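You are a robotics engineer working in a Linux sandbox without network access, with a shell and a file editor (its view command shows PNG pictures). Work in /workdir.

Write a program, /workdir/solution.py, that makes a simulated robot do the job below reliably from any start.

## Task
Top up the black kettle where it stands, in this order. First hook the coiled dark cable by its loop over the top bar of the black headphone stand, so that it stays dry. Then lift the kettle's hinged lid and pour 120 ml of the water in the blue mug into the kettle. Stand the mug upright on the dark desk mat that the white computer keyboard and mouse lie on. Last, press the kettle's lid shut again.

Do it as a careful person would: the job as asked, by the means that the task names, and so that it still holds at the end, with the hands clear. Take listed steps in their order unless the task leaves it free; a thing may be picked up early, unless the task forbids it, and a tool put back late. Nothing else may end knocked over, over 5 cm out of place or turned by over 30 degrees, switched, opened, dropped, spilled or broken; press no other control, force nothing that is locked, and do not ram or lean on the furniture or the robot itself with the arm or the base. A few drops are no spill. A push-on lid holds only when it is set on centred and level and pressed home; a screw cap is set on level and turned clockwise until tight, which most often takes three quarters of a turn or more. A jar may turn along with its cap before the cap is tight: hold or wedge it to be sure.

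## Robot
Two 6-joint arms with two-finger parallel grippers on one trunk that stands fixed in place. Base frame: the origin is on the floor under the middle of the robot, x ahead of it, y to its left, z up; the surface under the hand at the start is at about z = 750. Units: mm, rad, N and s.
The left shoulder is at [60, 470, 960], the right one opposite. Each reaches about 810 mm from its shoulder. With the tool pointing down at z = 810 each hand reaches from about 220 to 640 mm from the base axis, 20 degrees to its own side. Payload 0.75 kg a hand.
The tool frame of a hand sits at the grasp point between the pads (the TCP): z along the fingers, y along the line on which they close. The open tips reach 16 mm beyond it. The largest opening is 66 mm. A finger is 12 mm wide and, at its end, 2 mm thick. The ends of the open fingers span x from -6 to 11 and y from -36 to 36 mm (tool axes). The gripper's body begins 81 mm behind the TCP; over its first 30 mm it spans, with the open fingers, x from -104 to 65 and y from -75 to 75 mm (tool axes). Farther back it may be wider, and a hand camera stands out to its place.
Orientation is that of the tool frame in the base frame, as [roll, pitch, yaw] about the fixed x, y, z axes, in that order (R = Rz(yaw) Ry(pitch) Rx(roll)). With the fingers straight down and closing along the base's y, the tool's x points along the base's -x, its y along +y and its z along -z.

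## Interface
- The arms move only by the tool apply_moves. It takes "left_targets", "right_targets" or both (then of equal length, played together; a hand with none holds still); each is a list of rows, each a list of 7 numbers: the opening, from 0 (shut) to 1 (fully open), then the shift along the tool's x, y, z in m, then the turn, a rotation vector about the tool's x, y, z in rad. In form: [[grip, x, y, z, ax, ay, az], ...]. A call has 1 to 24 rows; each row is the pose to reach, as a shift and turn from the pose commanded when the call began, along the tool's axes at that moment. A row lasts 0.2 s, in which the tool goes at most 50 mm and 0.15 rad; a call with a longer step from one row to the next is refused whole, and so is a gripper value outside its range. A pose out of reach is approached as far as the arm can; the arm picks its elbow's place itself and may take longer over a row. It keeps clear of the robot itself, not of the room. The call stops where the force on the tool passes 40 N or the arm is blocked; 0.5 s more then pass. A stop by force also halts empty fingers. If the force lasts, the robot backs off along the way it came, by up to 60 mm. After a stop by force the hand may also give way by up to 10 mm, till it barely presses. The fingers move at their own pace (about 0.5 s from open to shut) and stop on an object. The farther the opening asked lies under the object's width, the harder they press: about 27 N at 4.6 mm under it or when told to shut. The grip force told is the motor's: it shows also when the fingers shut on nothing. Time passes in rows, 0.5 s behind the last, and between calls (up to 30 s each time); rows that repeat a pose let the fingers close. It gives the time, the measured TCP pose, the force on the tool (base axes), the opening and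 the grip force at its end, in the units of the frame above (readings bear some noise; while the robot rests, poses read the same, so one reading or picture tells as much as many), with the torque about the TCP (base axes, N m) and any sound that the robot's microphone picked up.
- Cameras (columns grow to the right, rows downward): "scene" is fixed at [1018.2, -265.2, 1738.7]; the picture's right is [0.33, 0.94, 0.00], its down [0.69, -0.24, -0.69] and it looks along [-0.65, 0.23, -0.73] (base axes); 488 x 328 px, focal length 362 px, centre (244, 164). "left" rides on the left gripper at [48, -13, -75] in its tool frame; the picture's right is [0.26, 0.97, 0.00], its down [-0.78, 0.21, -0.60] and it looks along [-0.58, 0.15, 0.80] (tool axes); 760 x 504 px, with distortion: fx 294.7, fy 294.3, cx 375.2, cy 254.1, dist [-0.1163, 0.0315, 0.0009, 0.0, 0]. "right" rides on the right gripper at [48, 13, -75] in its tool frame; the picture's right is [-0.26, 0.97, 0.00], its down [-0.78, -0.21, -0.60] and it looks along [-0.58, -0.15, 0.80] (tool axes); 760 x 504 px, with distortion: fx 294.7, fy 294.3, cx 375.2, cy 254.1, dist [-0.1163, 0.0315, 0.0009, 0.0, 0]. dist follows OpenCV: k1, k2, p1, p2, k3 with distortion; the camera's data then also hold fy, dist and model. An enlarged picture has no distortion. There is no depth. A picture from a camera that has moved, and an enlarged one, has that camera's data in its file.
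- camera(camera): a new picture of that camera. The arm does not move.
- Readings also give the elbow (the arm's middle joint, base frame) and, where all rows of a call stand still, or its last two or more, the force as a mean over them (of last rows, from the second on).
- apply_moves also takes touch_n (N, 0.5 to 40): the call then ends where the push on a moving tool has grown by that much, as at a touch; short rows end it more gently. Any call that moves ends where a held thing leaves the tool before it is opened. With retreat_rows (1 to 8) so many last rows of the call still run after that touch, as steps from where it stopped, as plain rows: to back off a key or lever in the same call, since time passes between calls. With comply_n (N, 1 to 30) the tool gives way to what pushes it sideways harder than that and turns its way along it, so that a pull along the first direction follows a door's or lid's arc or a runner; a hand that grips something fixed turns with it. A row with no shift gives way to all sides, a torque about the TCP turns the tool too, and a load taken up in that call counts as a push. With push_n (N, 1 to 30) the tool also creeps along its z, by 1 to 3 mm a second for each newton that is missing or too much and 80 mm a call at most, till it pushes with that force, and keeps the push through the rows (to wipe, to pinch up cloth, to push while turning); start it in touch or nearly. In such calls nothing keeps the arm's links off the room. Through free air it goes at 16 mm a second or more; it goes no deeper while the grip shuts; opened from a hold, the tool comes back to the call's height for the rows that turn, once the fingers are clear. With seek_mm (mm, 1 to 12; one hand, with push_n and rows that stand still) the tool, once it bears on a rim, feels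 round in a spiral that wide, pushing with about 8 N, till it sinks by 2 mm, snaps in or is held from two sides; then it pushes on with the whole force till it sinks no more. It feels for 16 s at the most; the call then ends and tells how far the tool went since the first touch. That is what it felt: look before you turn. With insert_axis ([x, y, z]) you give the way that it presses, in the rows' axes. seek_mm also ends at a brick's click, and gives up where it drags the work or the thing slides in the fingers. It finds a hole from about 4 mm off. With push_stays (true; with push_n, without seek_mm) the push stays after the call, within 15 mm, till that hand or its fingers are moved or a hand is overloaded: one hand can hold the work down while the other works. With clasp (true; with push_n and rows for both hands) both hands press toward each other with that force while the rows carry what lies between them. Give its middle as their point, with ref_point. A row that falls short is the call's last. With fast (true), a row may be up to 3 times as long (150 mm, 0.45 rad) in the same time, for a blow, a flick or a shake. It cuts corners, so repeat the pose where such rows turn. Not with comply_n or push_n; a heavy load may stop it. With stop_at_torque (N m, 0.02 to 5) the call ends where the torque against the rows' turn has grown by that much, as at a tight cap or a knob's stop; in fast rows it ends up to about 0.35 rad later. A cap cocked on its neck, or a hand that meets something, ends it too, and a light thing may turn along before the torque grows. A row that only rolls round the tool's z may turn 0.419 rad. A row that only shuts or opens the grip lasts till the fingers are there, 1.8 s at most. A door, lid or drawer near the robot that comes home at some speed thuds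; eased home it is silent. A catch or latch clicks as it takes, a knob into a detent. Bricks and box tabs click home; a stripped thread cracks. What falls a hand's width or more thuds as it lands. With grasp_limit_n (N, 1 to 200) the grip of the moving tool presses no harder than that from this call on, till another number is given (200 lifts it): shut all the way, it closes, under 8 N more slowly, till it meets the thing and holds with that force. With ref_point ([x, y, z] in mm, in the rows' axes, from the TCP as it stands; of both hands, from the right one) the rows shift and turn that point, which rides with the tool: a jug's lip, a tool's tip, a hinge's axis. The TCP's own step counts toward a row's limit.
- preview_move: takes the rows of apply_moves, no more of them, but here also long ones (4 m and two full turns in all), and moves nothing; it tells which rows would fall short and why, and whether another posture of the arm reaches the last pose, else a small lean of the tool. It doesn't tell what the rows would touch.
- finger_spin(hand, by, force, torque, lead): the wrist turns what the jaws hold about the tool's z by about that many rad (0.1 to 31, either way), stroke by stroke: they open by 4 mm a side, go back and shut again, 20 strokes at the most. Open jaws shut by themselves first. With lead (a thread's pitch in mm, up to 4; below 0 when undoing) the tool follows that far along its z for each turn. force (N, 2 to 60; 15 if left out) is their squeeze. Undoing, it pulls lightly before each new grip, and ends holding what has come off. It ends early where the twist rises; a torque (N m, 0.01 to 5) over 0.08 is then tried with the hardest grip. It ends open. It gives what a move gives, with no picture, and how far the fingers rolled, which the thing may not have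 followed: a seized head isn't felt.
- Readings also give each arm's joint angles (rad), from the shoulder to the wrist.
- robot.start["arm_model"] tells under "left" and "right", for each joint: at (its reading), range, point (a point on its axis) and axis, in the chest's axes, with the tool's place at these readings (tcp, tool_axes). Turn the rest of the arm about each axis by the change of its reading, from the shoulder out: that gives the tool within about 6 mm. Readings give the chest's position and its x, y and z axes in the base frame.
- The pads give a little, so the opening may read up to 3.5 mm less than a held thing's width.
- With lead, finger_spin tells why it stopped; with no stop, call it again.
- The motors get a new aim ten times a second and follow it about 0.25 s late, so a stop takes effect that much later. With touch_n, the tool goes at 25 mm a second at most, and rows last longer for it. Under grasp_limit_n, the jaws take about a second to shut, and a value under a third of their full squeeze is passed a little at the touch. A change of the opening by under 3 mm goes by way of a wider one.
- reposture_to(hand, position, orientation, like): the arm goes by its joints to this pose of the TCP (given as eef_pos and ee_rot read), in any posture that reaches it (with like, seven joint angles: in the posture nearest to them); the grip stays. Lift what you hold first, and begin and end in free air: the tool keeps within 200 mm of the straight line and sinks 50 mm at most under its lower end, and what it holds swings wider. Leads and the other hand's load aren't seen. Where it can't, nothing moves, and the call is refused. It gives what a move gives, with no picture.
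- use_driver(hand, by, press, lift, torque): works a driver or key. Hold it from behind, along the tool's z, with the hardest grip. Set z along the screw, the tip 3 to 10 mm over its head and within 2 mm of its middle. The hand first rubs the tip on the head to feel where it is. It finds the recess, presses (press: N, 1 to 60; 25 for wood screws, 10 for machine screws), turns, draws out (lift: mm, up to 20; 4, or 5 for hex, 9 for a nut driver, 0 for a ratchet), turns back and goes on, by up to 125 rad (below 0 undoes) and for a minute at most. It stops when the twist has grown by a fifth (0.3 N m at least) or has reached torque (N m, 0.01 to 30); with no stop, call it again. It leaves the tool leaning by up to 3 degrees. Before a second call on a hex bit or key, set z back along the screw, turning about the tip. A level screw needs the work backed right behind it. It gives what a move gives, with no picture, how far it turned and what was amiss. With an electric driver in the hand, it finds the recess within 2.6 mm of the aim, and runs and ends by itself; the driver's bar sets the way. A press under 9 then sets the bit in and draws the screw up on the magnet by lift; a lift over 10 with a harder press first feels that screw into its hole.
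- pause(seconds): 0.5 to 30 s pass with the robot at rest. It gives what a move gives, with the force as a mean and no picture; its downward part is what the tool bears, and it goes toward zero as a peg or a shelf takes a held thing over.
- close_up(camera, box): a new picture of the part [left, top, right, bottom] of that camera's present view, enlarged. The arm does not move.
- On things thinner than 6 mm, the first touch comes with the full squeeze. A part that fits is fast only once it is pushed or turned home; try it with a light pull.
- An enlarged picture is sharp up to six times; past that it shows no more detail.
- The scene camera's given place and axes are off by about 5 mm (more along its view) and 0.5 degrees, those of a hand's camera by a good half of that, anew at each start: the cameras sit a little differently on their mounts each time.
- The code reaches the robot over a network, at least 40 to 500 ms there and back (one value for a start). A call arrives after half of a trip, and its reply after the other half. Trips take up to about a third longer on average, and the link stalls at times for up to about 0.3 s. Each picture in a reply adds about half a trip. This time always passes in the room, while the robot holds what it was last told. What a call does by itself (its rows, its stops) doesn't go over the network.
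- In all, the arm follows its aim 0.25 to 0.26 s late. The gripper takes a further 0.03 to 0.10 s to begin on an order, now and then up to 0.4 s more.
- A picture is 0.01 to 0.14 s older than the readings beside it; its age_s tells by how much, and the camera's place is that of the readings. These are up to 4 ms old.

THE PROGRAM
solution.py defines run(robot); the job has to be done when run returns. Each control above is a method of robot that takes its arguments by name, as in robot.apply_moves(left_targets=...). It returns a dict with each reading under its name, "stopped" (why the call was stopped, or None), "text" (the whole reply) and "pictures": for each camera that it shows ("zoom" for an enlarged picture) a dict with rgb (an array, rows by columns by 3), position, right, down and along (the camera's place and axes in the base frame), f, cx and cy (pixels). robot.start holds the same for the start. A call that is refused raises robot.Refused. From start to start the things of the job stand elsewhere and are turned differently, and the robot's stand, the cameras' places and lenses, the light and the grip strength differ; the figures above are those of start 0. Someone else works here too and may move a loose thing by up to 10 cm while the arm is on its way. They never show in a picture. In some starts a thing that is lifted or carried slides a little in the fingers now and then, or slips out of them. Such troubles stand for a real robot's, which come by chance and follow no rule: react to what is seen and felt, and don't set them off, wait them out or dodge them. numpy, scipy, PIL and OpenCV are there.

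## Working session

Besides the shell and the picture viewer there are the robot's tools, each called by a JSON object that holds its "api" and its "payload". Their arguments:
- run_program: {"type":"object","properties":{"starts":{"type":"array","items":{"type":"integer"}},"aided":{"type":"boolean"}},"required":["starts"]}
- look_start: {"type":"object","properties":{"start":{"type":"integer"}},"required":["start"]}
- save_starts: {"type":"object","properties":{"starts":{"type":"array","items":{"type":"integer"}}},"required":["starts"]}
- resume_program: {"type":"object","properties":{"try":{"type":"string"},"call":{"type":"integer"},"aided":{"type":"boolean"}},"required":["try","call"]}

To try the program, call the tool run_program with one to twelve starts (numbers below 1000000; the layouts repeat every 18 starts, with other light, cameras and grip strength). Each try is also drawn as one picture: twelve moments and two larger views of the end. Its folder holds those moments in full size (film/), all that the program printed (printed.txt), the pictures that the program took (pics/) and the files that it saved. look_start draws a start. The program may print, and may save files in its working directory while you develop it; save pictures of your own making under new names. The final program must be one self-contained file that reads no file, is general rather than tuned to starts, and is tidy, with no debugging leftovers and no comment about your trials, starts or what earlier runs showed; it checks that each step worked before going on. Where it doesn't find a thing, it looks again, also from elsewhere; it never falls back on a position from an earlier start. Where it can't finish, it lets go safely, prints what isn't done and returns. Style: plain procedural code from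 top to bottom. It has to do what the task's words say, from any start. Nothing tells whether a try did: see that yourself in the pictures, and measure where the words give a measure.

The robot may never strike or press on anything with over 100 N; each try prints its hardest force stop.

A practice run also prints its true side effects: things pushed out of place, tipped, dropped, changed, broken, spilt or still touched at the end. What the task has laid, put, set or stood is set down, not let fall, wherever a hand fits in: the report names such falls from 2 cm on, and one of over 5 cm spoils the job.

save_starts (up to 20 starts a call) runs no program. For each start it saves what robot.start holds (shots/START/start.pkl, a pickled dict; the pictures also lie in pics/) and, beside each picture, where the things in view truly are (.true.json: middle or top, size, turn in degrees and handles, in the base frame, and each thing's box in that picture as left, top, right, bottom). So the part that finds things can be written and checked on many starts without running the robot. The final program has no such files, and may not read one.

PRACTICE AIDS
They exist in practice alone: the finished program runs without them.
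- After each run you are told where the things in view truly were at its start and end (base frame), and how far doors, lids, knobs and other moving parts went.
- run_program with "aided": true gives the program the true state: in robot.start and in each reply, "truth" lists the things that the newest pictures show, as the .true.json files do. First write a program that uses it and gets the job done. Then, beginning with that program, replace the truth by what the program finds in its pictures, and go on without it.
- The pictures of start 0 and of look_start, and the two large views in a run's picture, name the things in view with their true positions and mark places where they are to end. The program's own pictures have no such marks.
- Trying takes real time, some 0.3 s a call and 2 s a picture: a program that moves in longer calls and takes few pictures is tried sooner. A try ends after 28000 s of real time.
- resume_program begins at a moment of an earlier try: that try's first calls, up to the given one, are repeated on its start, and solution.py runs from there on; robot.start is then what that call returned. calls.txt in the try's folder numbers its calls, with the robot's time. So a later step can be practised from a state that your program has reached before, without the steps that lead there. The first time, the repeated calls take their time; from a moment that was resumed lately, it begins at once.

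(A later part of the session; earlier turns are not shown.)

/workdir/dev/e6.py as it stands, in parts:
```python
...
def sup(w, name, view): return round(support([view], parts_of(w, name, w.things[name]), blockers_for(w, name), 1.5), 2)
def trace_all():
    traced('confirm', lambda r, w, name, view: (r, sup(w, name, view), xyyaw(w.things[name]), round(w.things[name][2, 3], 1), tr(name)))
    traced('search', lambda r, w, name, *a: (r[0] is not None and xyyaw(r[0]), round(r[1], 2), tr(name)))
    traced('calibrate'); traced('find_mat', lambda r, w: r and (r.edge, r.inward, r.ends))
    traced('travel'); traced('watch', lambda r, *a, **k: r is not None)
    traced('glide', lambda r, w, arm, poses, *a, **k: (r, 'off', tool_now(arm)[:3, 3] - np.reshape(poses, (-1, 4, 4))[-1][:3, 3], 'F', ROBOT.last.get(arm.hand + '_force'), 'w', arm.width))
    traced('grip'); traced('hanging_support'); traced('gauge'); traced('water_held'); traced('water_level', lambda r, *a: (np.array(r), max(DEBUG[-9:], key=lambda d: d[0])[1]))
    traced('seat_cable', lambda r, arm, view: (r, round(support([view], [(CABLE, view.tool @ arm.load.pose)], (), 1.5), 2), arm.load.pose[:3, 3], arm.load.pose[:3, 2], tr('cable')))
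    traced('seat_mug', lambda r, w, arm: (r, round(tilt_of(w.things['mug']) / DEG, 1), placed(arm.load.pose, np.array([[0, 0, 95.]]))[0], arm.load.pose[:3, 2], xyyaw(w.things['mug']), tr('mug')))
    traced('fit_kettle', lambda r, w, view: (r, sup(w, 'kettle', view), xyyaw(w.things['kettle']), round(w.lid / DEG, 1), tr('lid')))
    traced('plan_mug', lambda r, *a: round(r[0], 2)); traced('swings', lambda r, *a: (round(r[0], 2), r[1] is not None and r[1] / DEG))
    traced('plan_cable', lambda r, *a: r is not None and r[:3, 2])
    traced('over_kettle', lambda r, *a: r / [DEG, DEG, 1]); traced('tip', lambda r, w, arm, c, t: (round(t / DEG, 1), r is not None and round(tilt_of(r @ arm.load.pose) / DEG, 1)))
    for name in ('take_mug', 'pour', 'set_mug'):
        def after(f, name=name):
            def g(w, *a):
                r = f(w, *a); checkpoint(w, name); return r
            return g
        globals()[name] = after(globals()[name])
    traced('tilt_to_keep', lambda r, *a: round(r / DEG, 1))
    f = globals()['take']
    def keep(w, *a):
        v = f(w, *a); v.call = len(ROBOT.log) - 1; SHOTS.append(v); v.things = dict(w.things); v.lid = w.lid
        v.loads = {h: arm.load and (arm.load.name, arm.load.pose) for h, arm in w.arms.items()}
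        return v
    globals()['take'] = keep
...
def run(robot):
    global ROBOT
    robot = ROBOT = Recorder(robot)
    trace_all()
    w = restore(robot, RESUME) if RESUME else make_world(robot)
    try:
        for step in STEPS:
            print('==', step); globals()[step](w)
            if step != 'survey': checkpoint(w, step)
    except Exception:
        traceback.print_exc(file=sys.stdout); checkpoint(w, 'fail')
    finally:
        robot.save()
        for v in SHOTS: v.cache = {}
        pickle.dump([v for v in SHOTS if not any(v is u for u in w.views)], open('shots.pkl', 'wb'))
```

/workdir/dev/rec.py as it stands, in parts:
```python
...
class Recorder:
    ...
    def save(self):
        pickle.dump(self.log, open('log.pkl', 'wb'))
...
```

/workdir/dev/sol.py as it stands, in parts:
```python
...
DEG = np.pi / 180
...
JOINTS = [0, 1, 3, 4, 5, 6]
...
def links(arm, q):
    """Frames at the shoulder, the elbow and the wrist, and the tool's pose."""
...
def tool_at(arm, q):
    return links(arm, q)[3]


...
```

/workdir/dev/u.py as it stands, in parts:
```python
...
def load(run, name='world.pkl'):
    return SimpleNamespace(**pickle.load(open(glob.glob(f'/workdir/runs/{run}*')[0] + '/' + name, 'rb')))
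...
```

{"api": "run_program", "payload": {"starts": [0,17,7], "aided": true}}

```text
start 0: the program ran to its end; ended at 341 s after 137 calls; force stops 0; side effects: mug blue tipped; mug blue is still touched; picture: runs/017_start0/film.png
truly, at the start (base frame, mm): coiled cable middle [379.0, -242.0, 757.0], turned -179.0 degrees; headphone stand top [398.0, -406.0, 1020.0], turned -55.0 degrees; kettle lid middle [433.0, -68.0, 949.0], turned to -0.0 degrees (shut 0.0, open 82.0); mug middle [370.0, 230.0, 797.0], turned -116.0 degrees; kettle middle [426.0, -41.0, 848.0], turned 104.0 degrees; desk mat middle [716.0, 305.0, 751.0], turned -91.0 degrees; headphone stand middle [405.0, -401.0, 890.0], turned -55.0 degrees
truly, at the end (base frame, mm): coiled cable middle [389.0, -408.0, 977.0], turned 134.0 degrees; headphone stand top [398.0, -406.0, 1020.0], turned -55.0 degrees; kettle lid middle [420.0, -20.0, 1006.0], turned to 81.8 degrees (shut 0.0, open 82.0); mug middle [512.0, -92.0, 986.0], turned 92.0 degrees; kettle middle [426.0, -41.0, 848.0], turned 104.0 degrees; desk mat middle [716.0, 305.0, 751.0], turned -91.0 degrees; kettle switch middle [514.0, 7.0, 772.0], turned to 0.0 degrees (shut 0.0, open 14.0); headphone stand middle [405.0, -401.0, 890.0], turned -55.0 degrees; session sheet middle [724.0, -262.0, 753.0]; computer mouse middle [787.0, 40.0, 767.0], turned -112.0 degrees; mouse button middle [812.0, 29.0, 766.0], slid to -0.0 (shut 0.0, open 1.0)
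truly, parts that move: kettle lid turns from 0 (shut) to 82 (open) degrees: -0 at the start, -0 to 81.8 on the way, 81.8 at the end; kettle switch turns from 0 (shut) to 14 (open) degrees: -0 at the start, -0 to -0 on the way, 0 at the end; number pad comma key slides from 0 (shut) to 2 (open) mm: -0 at the start, -0 to -0 on the way, -0 at the end; number pad point key slides from 0 (shut) to 2 (open) mm: -0 at the start, -0 to -0 on the way, -0 at the end; number pad zero key slides from 0 (shut) to 2 (open) mm: -0 at the start, -0 to -0 on the way, -0 at the end; arrow left key slides from 0 (shut) to 2 (open) mm: -0 at the start, -0 to -0 on the way, -0 at the end; arrow down key slides from 0 (shut) to 2 (open) mm: -0 at the start, -0 to -0 on the way, -0 at the end; right ctrl key slides from 0 (shut) to 2 (open) mm: -0 at the start, -0 to -0 on the way, -0 at the end
7]), array([328.81,  63.88, 102.99]), {'centre': [326.0, 84.0, 829.0], 'yaw': 90.0, 'tilt': 10}) (0.1s)
CHECKPOINT take_mug call 124
     [128] travel 18 right -> True (1.1s)
     [129] seat_mug right -> (True, np.float64(35.5), array([  6.92, -35.35,  -9.52]), array([ 0.44, -0.05, -0.9 ]), array([ 544.22, -107.66,  106.93]), {'centre': [514.0, -87.0, 994.0], 'yaw': 95.0, 'tilt': 37}) (0.1s)
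     [130] fit_kettle -> (True, np.float64(0.62), array([441.24, -68.46, 105.62]), np.float64(81.0), {'centre': [420.0, -20.0, 1006.0], 'now': 81.7}) (0.1s)
     [130] over_kettle right -> [160.    48.63  30.  ] (1.4s)
     [130] tilt_to_keep 65.87483859000588 -> 70.4 (0.0s)
     [131] glide 5 right -> (None, 'off', array([-2.16,  1.78,  0.12]), 'F', [12.1, 10.2, -5.5], 'w', 5.5) (0.0s)
     [134] seat_mug right -> (True, np.float64(66.5), array([  8.79, -33.94, -11.68]), array([ 0.43, -0.  , -0.9 ]), array([ 553.34, -112.39,   80.83]), {'centre': [513.0, -85.0, 998.0], 'yaw': 85.0, 'tilt': 66}) (0.1s)
Traceback (most recent call last):
  File "solution.py", line 1899, in run
    print('==', step); globals()[step](w)
                       ~~~~~~~~~~~~~~~^^^
  File "solution.py", line 1767, in top_up
    pour(w, arm, water, full - TOP_UP)
    ~~~~^^^^^^^^^^^^^^^^^^^^^^^^^^^^^^
  File "solution.py", line 1881, in g
    r = f(w, *a); checkpoint(w, name); return r
  File "solution.py", line 1723, in pour
    reached = tip(w, arm, choice, tilt_to_keep(keep + spare) + lag)
  File "solution.py", line 1857, in g
    t0 = time.process_time(); r = f(*a, **k)
                                  ~^^^^^^^^^
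  File "solution.py", line 1694, in tip
    play(w, arm, joints_at(np.linspace(tilt_of(reached @ arm.load.pose), tilts[0], 5)[1:]))
    ~~~~^^^^^^^^^^^^^^^^^^^^^^^^^^^^^^^^^^^^^^^^^^^^^^^^^^^^^^^^^^^^^^^^^^^^^^^^^^^^^^^^^^^
  File "solution.py", line 220, in play
    return send(w, arm, orders, **options)
  File "solution.py", line 206, in send
    reply = note(w, w.robot.apply_moves(**{arm.hand + "_targets": rows.tolist()}, **options))
                    ~~~~~~~~~~~~~~~~~~~^^^^^^^^^^^^^^^^^^^^^^^^^^^^^^^^^^^^^^^^^^^^^^^^^^^^^
  File "solution.py", line 1825, in call
    r = getattr(self.robot, name)(**kw)
Refused: row 5 steps farther than a row can; nothing moved
CHECKPOINT fail call 136

start 17: the program ran to its end; ended at 452 s after 158 calls; force stops 0; side effects: none; picture: runs/017_start17/film.png
truly, at the start (base frame, mm): coiled cable middle [302.0, -253.0, 757.0], turned 167.0 degrees; headphone stand top [428.0, -384.0, 1020.0], turned 170.0 degrees; kettle lid middle [353.0, -51.0, 949.0], turned to -0.0 degrees (shut 0.0, open 82.0); mug middle [375.0, 329.0, 797.0], turned 71.0 degrees; kettle middle [345.0, -24.0, 848.0], turned 106.0 degrees; desk mat middle [666.0, 305.0, 751.0], turned -91.0 degrees; kettle switch middle [432.0, 26.0, 772.0], turned to -0.0 degrees (shut 0.0, open 14.0)
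truly, at the end (base frame, mm): coiled cable middle [431.0, -373.0, 976.0], turned 33.0 degrees; headphone stand top [428.0, -384.0, 1020.0], turned 170.0 degrees; kettle lid middle [352.0, -51.0, 949.0], turned to -0.0 degrees (shut 0.0, open 82.0); mug middle [592.0, 552.0, 800.0], turned 147.0 degrees; kettle middle [345.0, -23.0, 848.0], turned 106.0 degrees; desk mat middle [666.0, 305.0, 751.0], turned -91.0 degrees; kettle switch middle [431.0, 26.0, 772.0], turned to 0.0 degrees (shut 0.0, open 14.0); headphone stand middle [426.0, -393.0, 890.0], turned 170.0 degrees
truly, parts that move: kettle lid turns from 0 (shut) to 82 (open) degrees: -0 at the start, -0 to 82 on the way, -0 at the end; kettle switch turns from 0 (shut) to 14 (open) degrees: -0 at the start, -0 to -0 on the way, 0 at the end; right alt key slides from 0 (shut) to 2 (open) mm: -0 at the start, -0 to -0 on the way, -0 at the end; menu key slides from 0 (shut) to 2 (open) mm: -0 at the start, -0 to -0 on the way, -0 at the end; space key slides from 0 (shut) to 2 (open) mm: -0 at the start, -0 to -0 on the way, -0 at the end; right ctrl key slides from 0 (shut) to 2 (open) mm: -0 at the start, -0 to -0 on the way, -0 at the end; arrow left key slides from 0 (shut) to 2 (open) mm: -0 at the start, -0 to -0 on the way, -0 at the end; arrow down key slides from 0 (shut) to 2 (open) mm: -0 at the start, -0 to -0 on the way, -0 at the end
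2.,  42.])) (0.1s)
     [130] swings 1.3334037569130535 0.0 right -> (np.float64(-0.76), array([90., 60., 30.])) (0.1s)
     [131] travel right -> True (0.0s)
     [133] travel left -> True (0.0s)
     [134] confirm kettle -> (np.True_, np.float64(0.66), array([351.91, -53.49, 106.42]), np.float64(752.2), {'centre': [345.0, -24.0, 848.0], 'yaw': 106.0, 'tilt': 0}) (0.1s)
     [135] glide 10 left -> (None, 'off', array([ 0.4 , -0.89,  1.76]), 'F', [-6.4, 10.5, 1.7], 'w', 48.2) (0.0s)
     [136] confirm kettle -> (np.True_, np.float64(0.6), array([351.72, -53.69, 106.41]), np.float64(751.8), {'centre': [345.0, -24.0, 848.0], 'yaw': 106.0, 'tilt': 0}) (0.1s)
     [137] glide 10 left -> (None, 'off', array([-1.67, -0.24,  0.22]), 'F', [-6.9, 11.1, 0.8], 'w', 48.2) (0.0s)
     [138] grip 0 left -> 21.1 (0.0s)
     [142] glide 8 left -> (None, 'off', array([-0.25, -2.6 ,  7.2 ]), 'F', [-8.7, 11.7, 0.0], 'w', 20.6) (0.1s)
  SOUND call 143 heard: click
     [143] grip 48.0 left -> 47.9 (0.0s)
     [144] glide 10 left -> (None, 'off', array([-1.44, -0.83, -2.84]), 'F', [12.7, -15.7, -0.3], 'w', 47.9) (0.0s)
     [145] travel 45 left -> True (0.0s)
     [146] watch 150 left -> True (0.1s)
     [146] fit_kettle -> (True, np.float64(0.63), array([351.72, -55.72, 106.78]), np.float64(4.7), {'centre': [352.0, -51.0, 949.0], 'now': -0.0}) (0.1s)
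     [148] travel right -> True (0.0s)
     [149] confirm kettle -> (np.True_, np.float64(0.65), array([354.06, -57.5 , 105.84]), np.float64(752.3), {'centre': [345.0, -23.0, 848.0], 'yaw': 106.0, 'tilt': 0}) (0.1s)
     [150] glide 10 right -> (None, 'off', array([-0.06, -0.07, -0.07]), 'F', [1.7, 1.3, 6.4], 'w', 0.1) (0.0s)
     [151] confirm kettle -> (np.True_, np.float64(0.56), array([353.3 , -57.39, 105.68]), np.float64(752.4), {'centre': [345.0, -23.0, 848.0], 'yaw': 106.0, 'tilt': 0}) (0.1s)
     [152] glide 10 right -> (None, 'off', array([ 0.24, -0.83, -0.37]), 'F', [0.7, 1.9, 7.4], 'w', 0.1) (0.0s)
     [153] glide 2 right -> (None, 'off', array([1.44, 1.82, 9.73]), 'F', [4.0, 3.0, 20.2], 'w', 0.1) (0.0s)
     [154] glide 10 right -> (None, 'off', array([ 1.02, -0.3 , -2.36]), 'F', [0.6, -1.2, -8.2], 'w', 0.1) (0.0s)
     [155] travel 45 right -> True (0.0s)
     [156] watch 150 right -> True (0.1s)
     [156] fit_kettle -> (True, np.float64(0.63), array([354.77, -58.33, 106.53]), np.float64(1.3), {'centre': [352.0, -51.0, 949.0], 'now': -0.0}) (0.1s)
     [158] travel right -> True (0.0s)
CHECKPOINT shut_lid call 158

start 7: the program ran to its end; ended at 315 s after 132 calls; force stops 7, the hardest at 40 N; side effects: mug blue tipped; mug blue is still touched; picture: runs/017_start7/film.png
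truly, at the start (base frame, mm): coiled cable middle [337.0, -213.0, 757.0], turned -49.0 degrees; headphone stand top [473.0, -252.0, 1021.0], turned -90.0 degrees; kettle lid middle [440.0, 0.0, 949.0], turned to -0.0 degrees (shut 0.0, open 82.0); mug middle [332.0, 223.0, 797.0], turned 0.0 degrees; kettle middle [412.0, 4.0, 848.0], turned 174.0 degrees; desk mat middle [716.0, 355.0, 751.0], turned -91.0 degrees; headphone stand middle [485.0, -251.0, 891.0], turned -90.0 degrees; kettle switch middle [399.0, 102.0, 772.0], turned to -0.0 degrees (shut 0.0, open 14.0)
truly, at the end (base frame, mm): coiled cable middle [476.0, -249.0, 978.0], turned 116.0 degrees; headphone stand top [473.0, -252.0, 1021.0], turned -90.0 degrees; kettle lid middle [393.0, 6.0, 1006.0], turned to 81.7 degrees (shut 0.0, open 82.0); mug middle [473.0, -80.0, 976.0], turned -151.0 degrees; kettle middle [414.0, 6.0, 848.0], turned 178.0 degrees; desk mat middle [716.0, 355.0, 751.0], turned -91.0 degrees; headphone stand middle [485.0, -251.0, 891.0], turned -90.0 degrees; session sheet middle [724.0, -212.0, 753.0]; computer mouse middle [787.0, 90.0, 767.0], turned -112.0 degrees; mouse button middle [812.0, 80.0, 766.0], slid to -0.0 (shut 0.0, open 1.0); number pad comma key middle [758.0, 173.0, 759.0], slid to -0.0 (shut 0.0, open 2.0); number pad point key middle [758.0, 192.0, 759.0], slid to -0.0 (shut 0.0, open 2.0); number pad ok key middle [776.0, 173.0, 760.0], slid to -0.0 (shut 0.0, open 2.0); number pad three key middle [776.0, 192.0, 760.0], slid to -0.0 (shut 0.0, open 2.0); number pad equals key middle [795.0, 173.0, 761.0], slid to -0.0 (shut 0.0, open 2.0); number pad zero key middle [758.0, 220.0, 759.0], slid to -0.0 (shut 0.0, open 2.0)
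truly, parts that move: kettle lid turns from 0 (shut) to 82 (open) degrees: -0 at the start, -0 to 82 on the way, 81.7 at the end; kettle switch turns from 0 (shut) to 14 (open) degrees: -0 at the start, -0 to -0 on the way, 0 at the end; number pad comma key slides from 0 (shut) to 2 (open) mm: -0 at the start, -0 to -0 on the way, -0 at the end; number pad point key slides from 0 (shut) to 2 (open) mm: -0 at the start, -0 to -0 on the way, -0 at the end; mouse wheel turns from 0 (shut) to 360 (open) degrees: 0 at the start, 0 to 0 on the way, 0 at the end; mouse button slides from 0 (shut) to 1 (open) mm: -0 at the start, -0 to -0 on the way, -0 at the end; number pad ok key slides from 0 (shut) to 2 (open) mm: -0 at the start, -0 to -0 on the way, -0 at the end; number pad three key slides from 0 (shut) to 2 (open) mm: -0 at the start, -0 to -0 on the way, -0 at the end
ttle left -> [130.   -79.23  30.  ] (0.5s)
     [123] tilt_to_keep 68.06042165894283 -> 69.9 (0.0s)
  STOP call 124 stopped in row 7 (left hand): the force on the tool passed its limit at 40 N (the readings are from after the stop); the commanded pose is now the measured one
     [125] glide 5 left -> ('stopped in row 7 (left hand): the force on the tool passed its limit at 40 N (the readings are from after the stop); the commanded pose is now the measured one', 'off', array([  1.04,  -1.98, -20.91]), 'F', [4.3, -3.6, -2.4], 'w', 4.9) (0.0s)
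     [125] tip 1.2199286878694608 left -> (np.float64(69.9), False) (0.0s)
  STOP call 126 stopped in row 11 (left hand): the force on the tool passed its limit at 40 N (the readings are from after the stop); the commanded pose is now the measured one
     [127] travel 18 left -> False (2.6s)
     [128] travel 18 left -> True (0.0s)
     [129] seat_mug left -> (True, np.float64(39.2), array([  6.1 ,  36.89, -10.36]), array([ 0.4 ,  0.02, -0.91]), array([ 503.24,  -96.68, -148.87]), {'centre': [478.0, -85.0, 1013.0], 'yaw': -151.0, 'tilt': 46}) (0.1s)
     [130] fit_kettle -> (True, np.float64(0.56), array([444.05,  -1.13, 174.3 ]), np.float64(78.8), {'centre': [393.0, 6.0, 1006.0], 'now': 81.7}) (0.0s)
     [130] over_kettle left -> [120.   -92.82  30.  ] (2.9s)
     [130] tilt_to_keep 68.06042165894283 -> 69.9 (0.0s)
  STOP call 131 stopped in row 7 (left hand): the force on the tool passed its limit at 40 N (the readings are from after the stop); the commanded pose is now the measured one
     [132] glide 5 left -> ('stopped in row 7 (left hand): the force on the tool passed its limit at 40 N (the readings are from after the stop); the commanded pose is now the measured one', 'off', array([  0.38,  -2.82, -30.96]), 'F', [12.3, -9.2, -0.9], 'w', 4.9) (0.0s)
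     [132] tip 1.2199286878694608 left -> (np.float64(69.9), False) (0.0s)
CHECKPOINT pour call 132
     [132] travel 18 left -> False (8.1s)
Traceback (most recent call last):
  File "solution.py", line 1899, in run
    print('==', step); globals()[step](w)
                       ~~~~~~~~~~~~~~~^^^
  File "solution.py", line 1768, in top_up
    set_mug(w, arm, on_mat(w))
    ~~~~~~~^^^^^^^^^^^^^^^^^^^
  File "solution.py", line 1881, in g
    r = f(w, *a); checkpoint(w, name); return r
  File "solution.py", line 1635, in set_mug
    raise RuntimeError("there is no way to set the mug down")
RuntimeError: there is no way to set the mug down
CHECKPOINT fail call 132
```

```bash
cd /workdir/dev; cat > pr.sh <<'E'
#!/bin/bash
d=$(ls -d /workdir/runs/$1*); f=$d/trace.txt; [ -f $f ] || f=$d/printed.txt
sed -E "s/np\.float64\(([^)]*)\)/\1/g; s/array\(//g; s/\]\)/]/g; s/np\.True_/T/g; s/np\.False_/F/g; s/ +/ /g; s/\.0([],}])/\1/g; s/'//g; s/ \(0\.[0-9]s\)//; s/\(the readings are from.*measured one//; s/the force on the tool passed its limit/force/; s/([0-9]{2,})\.[0-9]+ ?/\1/g; s/centre: //; s/yaw: //; s/tilt: /t/; s/None, off, //; s/, / /g; s/\[ /[/g" $f | cut -c1-200
E
python3 - <<'E'
s=open('e6.py').read()
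s=s.replace("""    trace_all()
    w = restore""","""    trace_all()
    sys.stdout = open('trace.txt', 'w', buffering=1)
    w = restore""")
s=s.replace("""        robot.save()
""","""        robot.save(); sys.stdout.close(); sys.stdout = sys.__stdout__
        print(''.join(l for l in open('trace.txt') if l.startswith(('poured', 'Runtime', 'Refused')) or 'Error' in l))
""")
open('e6.py','w').write(s)
E
./pr.sh 017_start7 | sed -n '/== top_up/,$p' | grep -v "^ File\|^ ~\|\^\^" | head -70
```

```text
== top_up
 [87] travel 45 left -> True
 [88] watch 90 left -> True
 [88] confirm mug -> (T 0.55 [312 221 -1.98] 752 {[332 223 797] 0 t0})
 [89] water_level 0.4 -> ([55 0.66] [-0.02 0.02 55])
 [89] gauge left -> 184
 [89] plan_mug True left -> -1.27 (2.3s)
 [89] plan_mug True right -> -inf
 [89] plan_mug True right -> -inf
 [89] plan_mug True right -> -inf (1.0s)
 [90] travel 45 left -> True
 [91] watch 150 left -> True
 [91] fit_kettle -> (True 0.56 [438 0.36 173] 81 {[390 6 1006] now: 82})
 [91] plan_mug True left -> -1.29 (2.5s)
 [92] travel left -> True
 [93] confirm mug -> (T 0.7 [312 220 -1.98] 750 {[332 223 797] 0 t0})
 [94] glide 10 left -> ([1.03 0.54 0.21] F [1.2 -1.3 6.1] w 44)
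 [95] confirm mug -> (T 0.65 [312 221 -2.75] 752 {[332 223 797] 0 t0})
 [96] glide 10 left -> ([0.44 -0.68 0.91] F [1.8 -1.4 5.7] w 44)
 [97] grip 0 left -> 9.0
 [98] glide 4 left -> ([-2.04 -0.75 -3.81] F [1 -0.2 -15] w 6.3)
 [99] seat_mug left -> (True 2 [6.75 37 -10] [0.58 0.02 -0.82] [310 221 9.72] {[331 234 806] 7 t11})
 [100] glide 8 left -> ([0.19 -0.62 -2.12] F [2.1 -3 -14] w 6.1)
 [101] seat_mug left -> (True 0.5 [6.76 37 -10] [0.58 0.03 -0.82] [313 220 10] {[333 233 844] 7 t10})
CHECKPOINT take_mug call 101
 [107] travel 18 left -> True (8.6s)
 [108] seat_mug left -> (True 35 [6.96 36 -10] [0.57 0.04 -0.82] [516 -81 -148] {[489 -76 1009] -152 t44})
 [109] fit_kettle -> (True 0.64 [442 -5.35 171] 79 {[390 6 1006] now: 82})
 [109] over_kettle left -> [130. -8055. ] (8.8s)
 [109] tilt_to_keep 68-> 69
 STOP call 110 stopped in row 10 (left hand): force at 40 N 
 [111] glide 5 left -> (stopped in row 10 (left hand): force at 40 N  off [1.83 -2.28 -28] F [-8.6 6.1 -7.4] w 6.1)
 [111] tip 1.2199286878694608 left -> (69 False)
 STOP call 112 stopped in row 8 (left hand): force at 40 N 
 [113] travel 18 left -> False (3.6s)
 [114] travel 18 left -> True
 [115] seat_mug left -> (True 35 [6.58 37 -10] [0.54 0.04 -0.84] [500 -90 -146] {[477 -84 1001] -150 t45})
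 [116] fit_kettle -> (True 0.56 [443 -1.76 173] 78 {[392 6 1006] now: 81})
 [116] over_kettle left -> [120. -9455. ] (4.0s)
 [116] tilt_to_keep 68-> 69
 STOP call 117 stopped in row 10 (left hand): force at 40 N 
 [118] glide 5 left -> (stopped in row 10 (left hand): force at 40 N  off [1.08 -1.92 -25] F [-7 4.5 -7.9] w 5.8)
 [118] tip 1.2199286878694608 left -> (69 False)
 STOP call 119 stopped in row 7 (left hand): force at 40 N 
 [120] travel 18 left -> False
 [121] travel 18 left -> True
 [122] seat_mug left -> (True 37 [7.35 36 -12] [0.47 0.01 -0.88] [509 -84 -151] {[481 -78 1020] -155 t48})
 [123] fit_kettle -> (True 0.61 [444 -1.49 173] 79 {[392 6 1006] now: 81})
 [123] over_kettle left -> [130. -7930. ]
 [123] tilt_to_keep 68-> 69
 STOP call 124 stopped in row 7 (left hand): force at 40 N 
 [125] glide 5 left -> (stopped in row 7 (left hand): force at 40 N  off [1.04 -1.98 -20] F [4.3 -3.6 -2.4] w 4.9)
 [125] tip 1.2199286878694608 left -> (69 False)
 STOP call 126 stopped in row 11 (left hand): force at 40 N 
 [127] travel 18 left -> False (2.6s)
 [128] travel 18 left -> True
 [129] seat_mug left -> (True 39 [6.1  36 -10] [0.4  0.02 -0.91] [503 -96 -148] {[478 -85 1013] -151 t46})
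 [130] fit_kettle -> (True 0.56 [444 -1.13 174] 78 {[393 6 1006] now: 81})
 [130] over_kettle left -> [120. -9230. ] (2.9s)
 [130] tilt_to_keep 68-> 69
 STOP call 131 stopped in row 7 (left hand): force at 40 N 
 [132] glide 5 left -> (stopped in row 7 (left hand): force at 40 N  off [0.38 -2.82 -30] F [12 -9.2 -0.9] w 4.9)
 [132] tip 1.2199286878694608 left -> (69 False)
CHECKPOINT pour call 132
 [132] travel 18 left -> False (8.1s)
Traceback (most recent call last):
```

View /workdir/runs/017_start7/film.png

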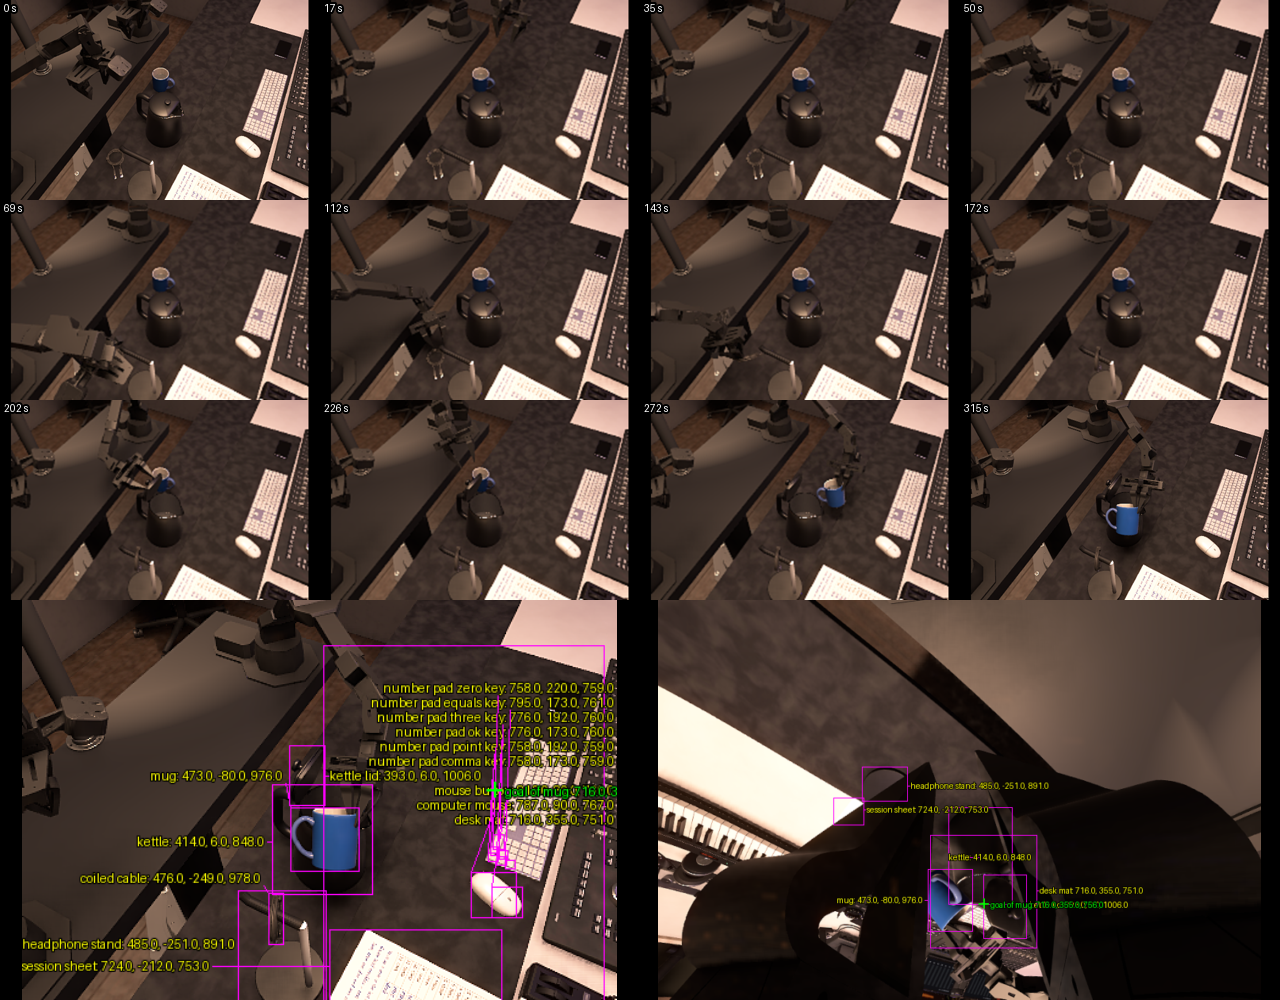

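```bash
cd /workdir/dev; sed -i 's/s\/(\[0-9\]{2,})\\.\[0-9\]+ ?\/\\1\/g/s\/([0-9]{2,}\\.[0-9])[0-9]*\/\\1\/g/' pr.sh; LATER=1 python3 sh.py 017_start7 95 99 101 108; ./pr.sh 017_start0 | sed -n '/== top_up/,$p' | grep -v "^ File\|^ ~\|\^\^" | head -52
```

```text
== top_up
 [83] travel 45 left -> True
 [84] watch 90 left -> True
 [84] confirm mug -> (T 0.62 [380.0 249.5 -115.6] 751.6 {[370 230 797] -116 t0})
 [85] water_level 0.4 -> ([55.2  0.59] [0.07 0.05 55.2 ])
 [85] gauge left -> 181.8
 [85] plan_mug True left -> -2.58 (1.0s)
 [85] plan_mug True right -> -1.74
 [85] plan_mug True right -> -1.75
 [85] plan_mug True right -> -1.94 (1.1s)
 [85] plan_mug False left -> -0.01
 [86] travel left -> True
 [87] confirm mug -> (T 0.47 [380.2 250.5 -116.7] 751.2 {[370 230 797] -116 t0})
 [88] glide 10 left -> ([-0.3  -1.15 0.65] F [1.2 -2.9 6.1] w 44.2)
 [89] confirm mug -> (T 0.43 [380.3 250.4 -116.6] 751.5 {[370 230 797] -116 t0})
 [90] glide 10 left -> ([-0.68 -0.34 0.12] F [1.6 -3.8 5.6] w 44.2)
 [91] grip 0 left -> 8.4
 [92] glide 4 left -> ([-1.89 -0.37 -4.54] F [1.1 -1.6 -14.6] w 7.4)
 [93] seat_mug left -> (True 2 [6.22 -36.2 -8.37] [0.54 -0.03 -0.84] [383.3 251.5 -116.2] {[371 233 808] -121 t4})
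 [94] glide 8 left -> ([-0.87 2.05 -2.77] F [0.2 -0.2 -14.5] w 7.4)
 [95] seat_mug left -> (True 0.4 [6.09 -36.2 -8.38] [0.54 -0.03 -0.84] [379.9 254.  -116.0] {[369 235 846] -121 t2})
CHECKPOINT take_mug call 95
 [100] travel 18 left -> True
 [101] seat_mug left -> (True 0.3 [5.98 -36.2 -8.29] [0.53 -0.03 -0.85] [321.7 69.9 105.0] {[314 84 855] 100 t2})
 [102] glide 8 left -> ([0.3  0.12 2.46] F [1.7 -0.6 1.9] w 7.4)
 [103] seat_mug left -> (True 0.5 [5.92 -36.2 -8.26] [0.53 -0.03 -0.85] [323.2 70.3 104.9] {[315 84 814] 100 t2})
 [104] glide 2.5 left -> ([1.11 -1.76 8.15] F [0.2 3 13.2] w 7.4)
 [105] grip 44.0 left -> 44.3
 [106] glide 8 left -> ([1.58 -1.62 5.14] F [0 0.5 -9.2] w 44.3)
CHECKPOINT set_mug call 106
 [108] travel left -> True
 [110] travel 45 right -> True
 [111] watch 90 right -> True
 [111] confirm mug -> (T 0.53 [323.6 66.0 105.2] 748.8 {[315 82 797] 101 t0})
 [112] water_level 0.4 -> ([55.7  0.28] [-0.09 -0.06 55.7 ])
 [112] gauge right -> 183.7
 [113] travel 45 right -> True
 [114] watch 150 right -> True
 [114] fit_kettle -> (True 0.57 [439.6 -68.2 103.3] 82 {[420 -20 1006] now: 81.7})
 [114] plan_mug True right -> -2.39
 [115] travel right -> True
 [116] confirm mug -> (T 0.68 [322.6 66.7 105.2] 750.7 {[315 82 797] 101 t0})
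 [117] glide 10 right -> ([1.56 -0.31 2.43] F [2.4 4.5 5.9] w 44.0)
 [118] confirm mug -> (T 0.58 [322.7 66.5 102.7] 750.5 {[315 82 797] 101 t0})
 [119] glide 10 right -> ([-0.6  0.88 0.59] F [2.7 4.5 5.7] w 44.0)
 [120] grip 0 right -> 9.7
 [121] glide 4 right -> ([-3.26 -3.08 -15.8] F [-1.7 -2.4 -14.5] w 8.8)
 [122] seat_mug right -> (True 1.8 [6.42 -33.5 -12.0] [0.54 -0.02 -0.84] [322.5 63.5 103.1] {[316 81 799] 97 t3})
 [123] glide 8 right -> ([0.43 -3.  -7.41] F [-1.4 -1.4 -15] w 6.3)
 [124] seat_mug right -> (True 4.7 [6.91 -35.5 -10.6] [0.49 -0.07 -0.87] [328.8 63.8 102.9] {[326 84 829] 90 t10})
CHECKPOINT take_mug call 124
 [128] travel 18 right -> True (1.1s)
```

View /workdir/pics/m.png

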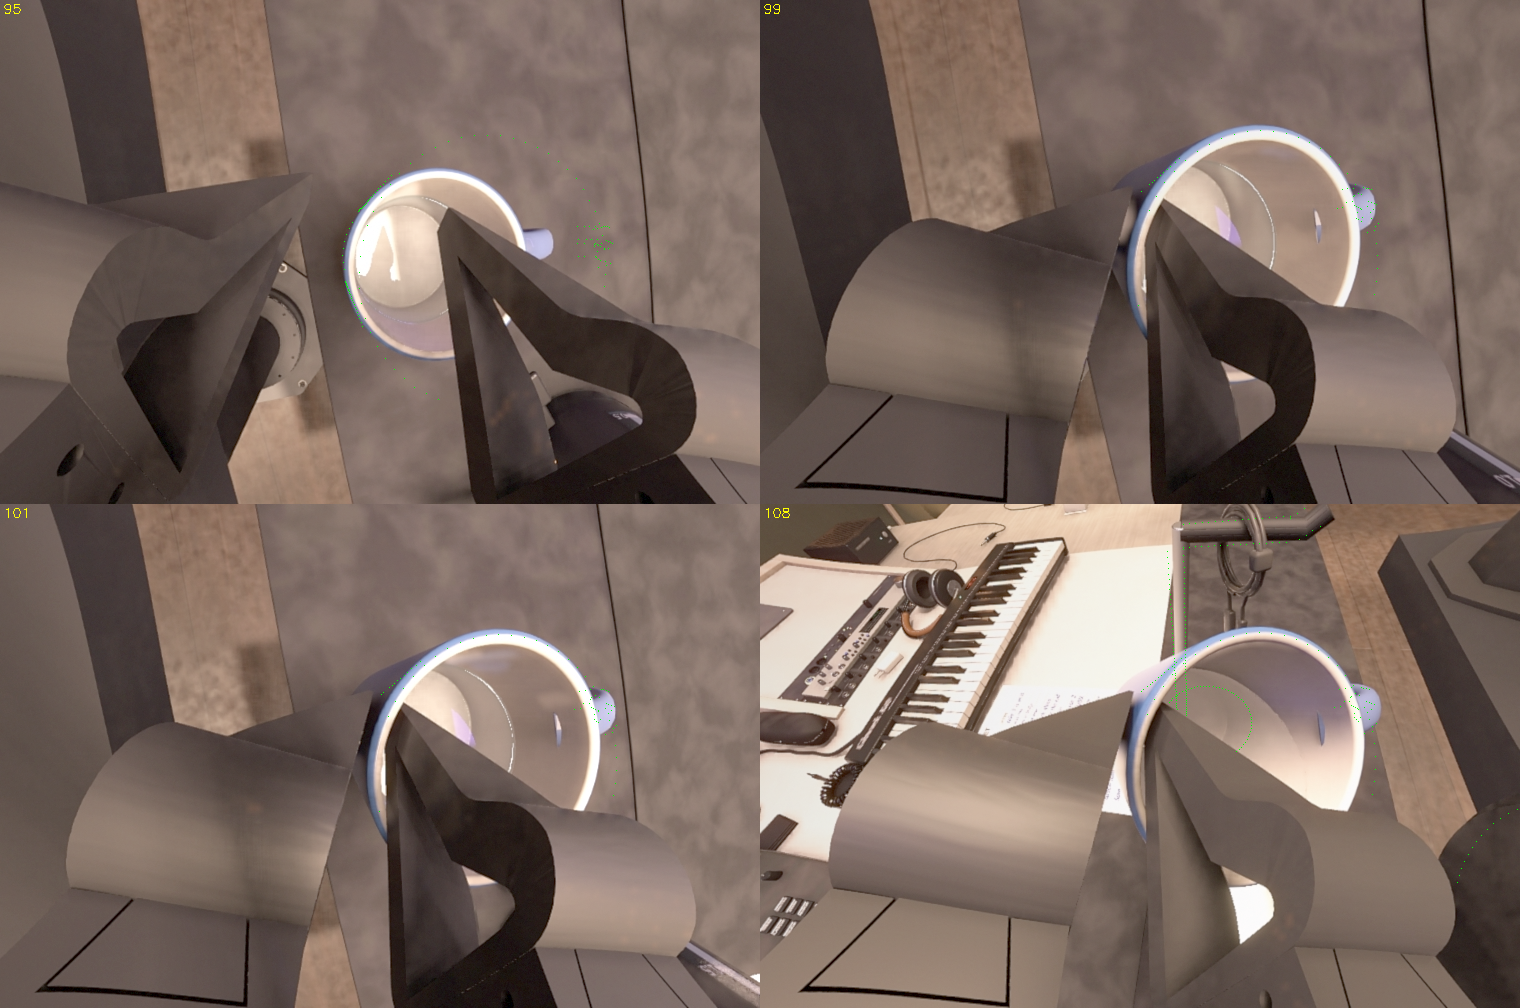

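```bash
cd /workdir/dev; cat > t30.py <<'E'
from sh import *
def jac(arm, q):
    T0 = tool_at(arm, q); J = []
    for j in range(6):
        d = np.zeros(6); d[j] = 1e-4
        T = tool_at(arm, q + d)
        J.append(np.r_[(T[:3, 3] - T0[:3, 3]) / 1000, Rotation.from_matrix(T[:3, :3] @ T0[:3, :3].T).as_rotvec()] / 1e-4)
    return np.array(J).T
if __name__ == '__main__':
  for run in ('017_start7', '017_start0', '017_start17'):
    w = load(run, 'find_things.pkl')
    L = pickle.load(open(glob.glob(f'/workdir/runs/{run}*')[0] + '/log.pkl', 'rb'))
    for h, arm in w.arms.items():
        taus = []; prev = None
        for k, (name, kw, r, _) in enumerate(L):
            if name == 'apply_moves' and h + '_targets' in kw:
                q = np.array(r[h + '_joint angles'])[JOINTS]
                tau = jac(arm, q).T @ np.r_[r[h + '_force'], r[h + '_wrist_torque']]
                if r[h + '_width'] > 15: taus.append(tau)
                if r['stopped']: print(k, 'stop', (q / DEG).round(), 'bend', round((q[2] - arm.crank) / DEG), r[h + '_force'], tau)
        a = np.abs(np.array(taus)); print(run, h, np.percentile(a, 50, 0), np.percentile(a, 90, 0))
  print(arm.upper, arm.fore, arm.reach, arm.crank / DEG, arm.low / DEG, arm.high / DEG, arm.shoulder)
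E
python3 t30.py
```

```text
110 stop [39. 40. 58. 58. 41. 84.] bend 46 [-19.8, 15.5, -6.8] [ 2.72  2.95  6.1  -1.17  3.65 -0.03]
112 stop [37. 40. 54. 49. 46. 98.] bend 43 [5.1, -2.9, 1.1] [-0.93 -0.16 -1.   -0.25 -0.75 -0.22]
117 stop [39. 40. 60. 65. 41. 85.] bend 49 [-13.6, 10.2, -4.4] [ 2.07  1.83  4.02 -0.91  2.25 -0.06]
119 stop [37. 40. 59. 58. 44. 94.] bend 48 [-4.0, 3.1, -0.5] [ 0.81  0.33  1.17 -0.54  1.08 -0.21]
124 stop [40. 41. 54. 48. 43. 94.] bend 42 [-21.0, 15.6, -7.9] [ 3.33  3.42  6.48 -0.92  4.27 -0.04]
126 stop [ 43.  41.  51.  44.  52. 100.] bend 40 [8.2, -4.2, 1.7] [-2.19  0.01 -1.26 -0.09 -1.06  0.03]
131 stop [ 40.  40.  55.  47.  42. 100.] bend 44 [-17.8, 13.6, -8.8] [ 2.75  4.52  6.66 -1.05  3.76 -0.04]
017_start7 left [0.43 1.19 3.34 0.41 2.52 0.03] [1.89 2.21 5.09 0.88 3.67 0.09]
017_start7 right [0.3  0.7  3.55 0.41 1.68 0.04] [1.66 2.38 5.36 0.78 3.26 0.07]
017_start0 left [0.66 1.72 3.14 0.39 1.82 0.03] [1.67 3.84 5.04 0.66 3.35 0.09]
017_start0 right [0.51 1.28 4.01 0.44 2.46 0.06] [2.13 3.41 5.85 0.88 4.21 0.11]
017_start17 left [0.39 1.32 2.84 0.34 1.44 0.05] [1.11 2.81 5.12 0.65 3.82 0.1 ]
017_start17 right [0.23 0.53 3.94 0.37 2.25 0.03] [1.94 2.03 5.04 0.7  3.27 0.07]
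305.86665395233916 299.9753489872126 199.7094389356697 11.22203841789063 [-175. -104.    2. -175. -105. -175.] [175.  70. 178. 175. 126. 175.] [  60. -470.  960.]
```

```bash
cd /workdir/dev; cat > t31.py <<'E'
from t30 import *
rows = []
for run in ('017_start7', '017_start0', '017_start17', '014'):
    w = load(run, 'find_things.pkl')
    L = pickle.load(open(glob.glob(f'/workdir/runs/{run}*')[0] + '/log.pkl', 'rb'))
    for h, arm in w.arms.items():
        prev = None
        for k, (name, kw, r, _) in enumerate(L):
            if h + '_joint angles' not in r: continue
            q = np.array(r[h + '_joint angles'])[JOINTS]
            if name == 'apply_moves' and h + '_targets' in kw and prev is not None and r[h + '_width'] > 30 and not r['stopped']:
                d = q - prev
                if np.abs(d[:3]).min() > 3 * DEG: rows.append((run, h, jac(arm, q), np.sign(d), np.array(r[h + '_force']), q, arm))
            prev = q
print(len(rows))
def test(name, M):
    for run in ('017_start7', '017_start0', '017_start17', '014'):
        A = np.vstack([M(J) * s for r_, h, J, s, F, q, arm in rows if r_ == run]); b = np.concatenate([r[4] for r in rows if r[0] == run])
        x = np.linalg.lstsq(A, b, rcond=None)[0]; e = A @ x - b
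        print(name, run, x, 'med', np.median(np.abs(e)).round(2), 'of', np.median(np.abs(b)).round(2))
test('full', lambda J: np.linalg.inv(J.T)[:3])
test('pos', lambda J: np.linalg.pinv(J[:3].T))
for lam in (0.02, 0.05, 0.1):
    test(f'damped {lam}', lambda J: (np.linalg.inv(J @ J.T + lam ** 2 * np.eye(6)) @ J)[:3])
E
python3 t31.py
```

```text
105
full 017_start7 [-0.32 -2.09 -1.72 -0.08 -0.33 -0.01] med 0.75 of 7.5
full 017_start0 [-0.27 -2.17 -1.87 -0.08 -0.19  0.01] med 0.86 of 8.15
full 017_start17 [-0.29 -2.16 -1.61 -0.15 -0.39  0.03] med 0.82 of 6.8
full 014 [-0.28 -2.27 -1.63  0.21 -0.25  0.01] med 0.78 of 8.05
pos 017_start7 [-0.46 -1.41 -5.64 -0.18 -0.02  0.  ] med 2.29 of 7.5
pos 017_start0 [-0.26 -1.72 -5.61 -0.19  0.02  0.  ] med 2.35 of 8.15
pos 017_start17 [ 0.05 -1.82 -4.3   0.04  0.4   0.  ] med 2.89 of 6.8
pos 014 [-0.24 -1.49 -5.94 -0.53  0.12  0.  ] med 2.06 of 8.05
damped 0.02 017_start7 [-0.32 -2.11 -1.77 -0.09 -0.34 -0.01] med 0.81 of 7.5
damped 0.02 017_start0 [-0.27 -2.2  -1.92 -0.08 -0.19  0.01] med 0.85 of 8.15
damped 0.02 017_start17 [-0.3  -2.19 -1.65 -0.15 -0.4   0.03] med 0.8 of 6.8
damped 0.02 014 [-0.28 -2.29 -1.68  0.22 -0.26  0.01] med 0.86 of 8.05
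damped 0.05 017_start7 [-0.35 -2.25 -2.02 -0.15 -0.37 -0.02] med 0.85 of 7.5
damped 0.05 017_start0 [-0.3  -2.33 -2.18 -0.06 -0.2  -0.01] med 0.85 of 8.15
damped 0.05 017_start17 [-0.32 -2.33 -1.86 -0.16 -0.43  0.01] med 0.95 of 6.8
damped 0.05 014 [-0.31 -2.39 -1.95  0.26 -0.29 -0.  ] med 0.9 of 8.05
damped 0.1 017_start7 [-0.43 -2.61 -2.85 -0.26 -0.43 -0.05] med 1.19 of 7.5
damped 0.1 017_start0 [-0.37 -2.69 -3.08 -0.02 -0.19 -0.03] med 1.12 of 8.15
damped 0.1 017_start17 [-0.4  -2.73 -2.58 -0.19 -0.49 -0.03] med 1.22 of 6.8
damped 0.1 014 [-0.38 -2.67 -2.85  0.38 -0.34 -0.03] med 1.4 of 8.05
```

```bash
cd /workdir/dev; cat > t32.py <<'E'
from t30 import *
for run in ('017_start7', '017_start0', '017_start17', '014', '015', '016'):
    w = load('014' if run in ('015', '016') else run, 'find_things.pkl')
    L = pickle.load(open(glob.glob(f'/workdir/runs/{run}*')[0] + '/log.pkl', 'rb'))
    for h, arm in w.arms.items():
        for k, (name, kw, r, _) in enumerate(L):
            if name == 'apply_moves' and h + '_targets' in kw:
                q = np.array(r[h + '_joint angles'])[JOINTS]; b = (q[2] - arm.crank) / DEG
                F = np.array(r[h + '_force'])
                if b < 50 and (np.linalg.norm(F) > 17 or b < 38):
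                    s, e, wr, _ = (f[:3, 3] / 1000 for f in links(arm, q)); ax = links(arm, q)[0][:3, 1]
                    print(run, k, h, 'bend', round(b), '|F|', np.linalg.norm(F).round(), 'tau', np.array([np.cross(wr - s, F) @ ax, np.cross(wr - e, F) @ ax]), 'w', r[h + '_width'], bool(r['stopped']))
E
python3 t32.py
```

```text
017_start7 20 left bend 50 |F| 22.0 tau [-1.35  2.11] w 66.1 False
017_start7 106 left bend 47 |F| 25.0 tau [-0.41  2.77] w 6.2 False
017_start7 110 left bend 46 |F| 26.0 tau [-0.09  3.06] w 6.1 True
017_start7 114 left bend 44 |F| 28.0 tau [6.3  0.23] w 5.8 False
017_start7 117 left bend 49 |F| 18.0 tau [0.01 2.19] w 5.8 True
017_start7 121 left bend 37 |F| 23.0 tau [-0.62  1.93] w 4.9 False
017_start7 124 left bend 42 |F| 27.0 tau [-0.14  2.91] w 4.9 True
017_start7 131 left bend 44 |F| 24.0 tau [1.16 3.3 ] w 4.9 True
017_start0 19 left bend 49 |F| 22.0 tau [-0.84  2.39] w 66.1 False
017_start0 70 left bend 48 |F| 24.0 tau [-2.54  1.68] w 48.0 False
017_start0 34 right bend 50 |F| 25.0 tau [-1.37  2.56] w 66.0 False
017_start17 19 left bend 50 |F| 21.0 tau [-1.5   1.91] w 65.8 False
017_start17 102 left bend 43 |F| 21.0 tau [-0.06  2.37] w 5.2 False
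017_start17 105 left bend 34 |F| 33.0 tau [-0.15  2.78] w 5.2 False
017_start17 109 left bend 37 |F| 29.0 tau [-0.8   2.38] w 5.1 False
017_start17 111 left bend 31 |F| 9.0 tau [5.32 2.54] w 5.1 False
017_start17 112 left bend 40 |F| 33.0 tau [ 6.2  -0.15] w 5.2 False
017_start17 113 left bend 48 |F| 28.0 tau [6.74 0.18] w 5.1 False
017_start17 34 right bend 50 |F| 22.0 tau [-1.52  2.07] w 66.1 False
014 19 left bend 50 |F| 22.0 tau [-1.08  2.2 ] w 66.0 False
014 95 left bend 48 |F| 26.0 tau [-0.14  3.09] w 5.7 False
014 100 left bend 45 |F| 24.0 tau [-0.27  2.66] w 5.1 False
014 102 left bend 48 |F| 28.0 tau [ 6.06 -0.2 ] w 5.1 False
014 105 left bend 44 |F| 25.0 tau [-0.53  2.57] w 5.1 False
014 34 right bend 50 |F| 23.0 tau [-1.56  2.09] w 66.0 False
015 23 left bend 44 |F| 25.0 tau [-0.23  2.76] w 5.0 False
015 25 left bend 48 |F| 29.0 tau [6.53 0.02] w 4.9 False
015 26 left bend 43 |F| 30.0 tau [6.36 0.08] w 5.0 False
015 27 left bend 47 |F| 29.0 tau [ 6.19 -0.19] w 4.9 False
015 40 left bend 42 |F| 20.0 tau [5.71 0.93] w 4.8 False
015 41 left bend 44 |F| 30.0 tau [ 5.3  -0.59] w 5.1 False
016 45 left bend 48 |F| 25.0 tau [-0.03  3.09] w 5.0 False
016 46 left bend 47 |F| 19.0 tau [6.05 1.16] w 5.0 False
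```

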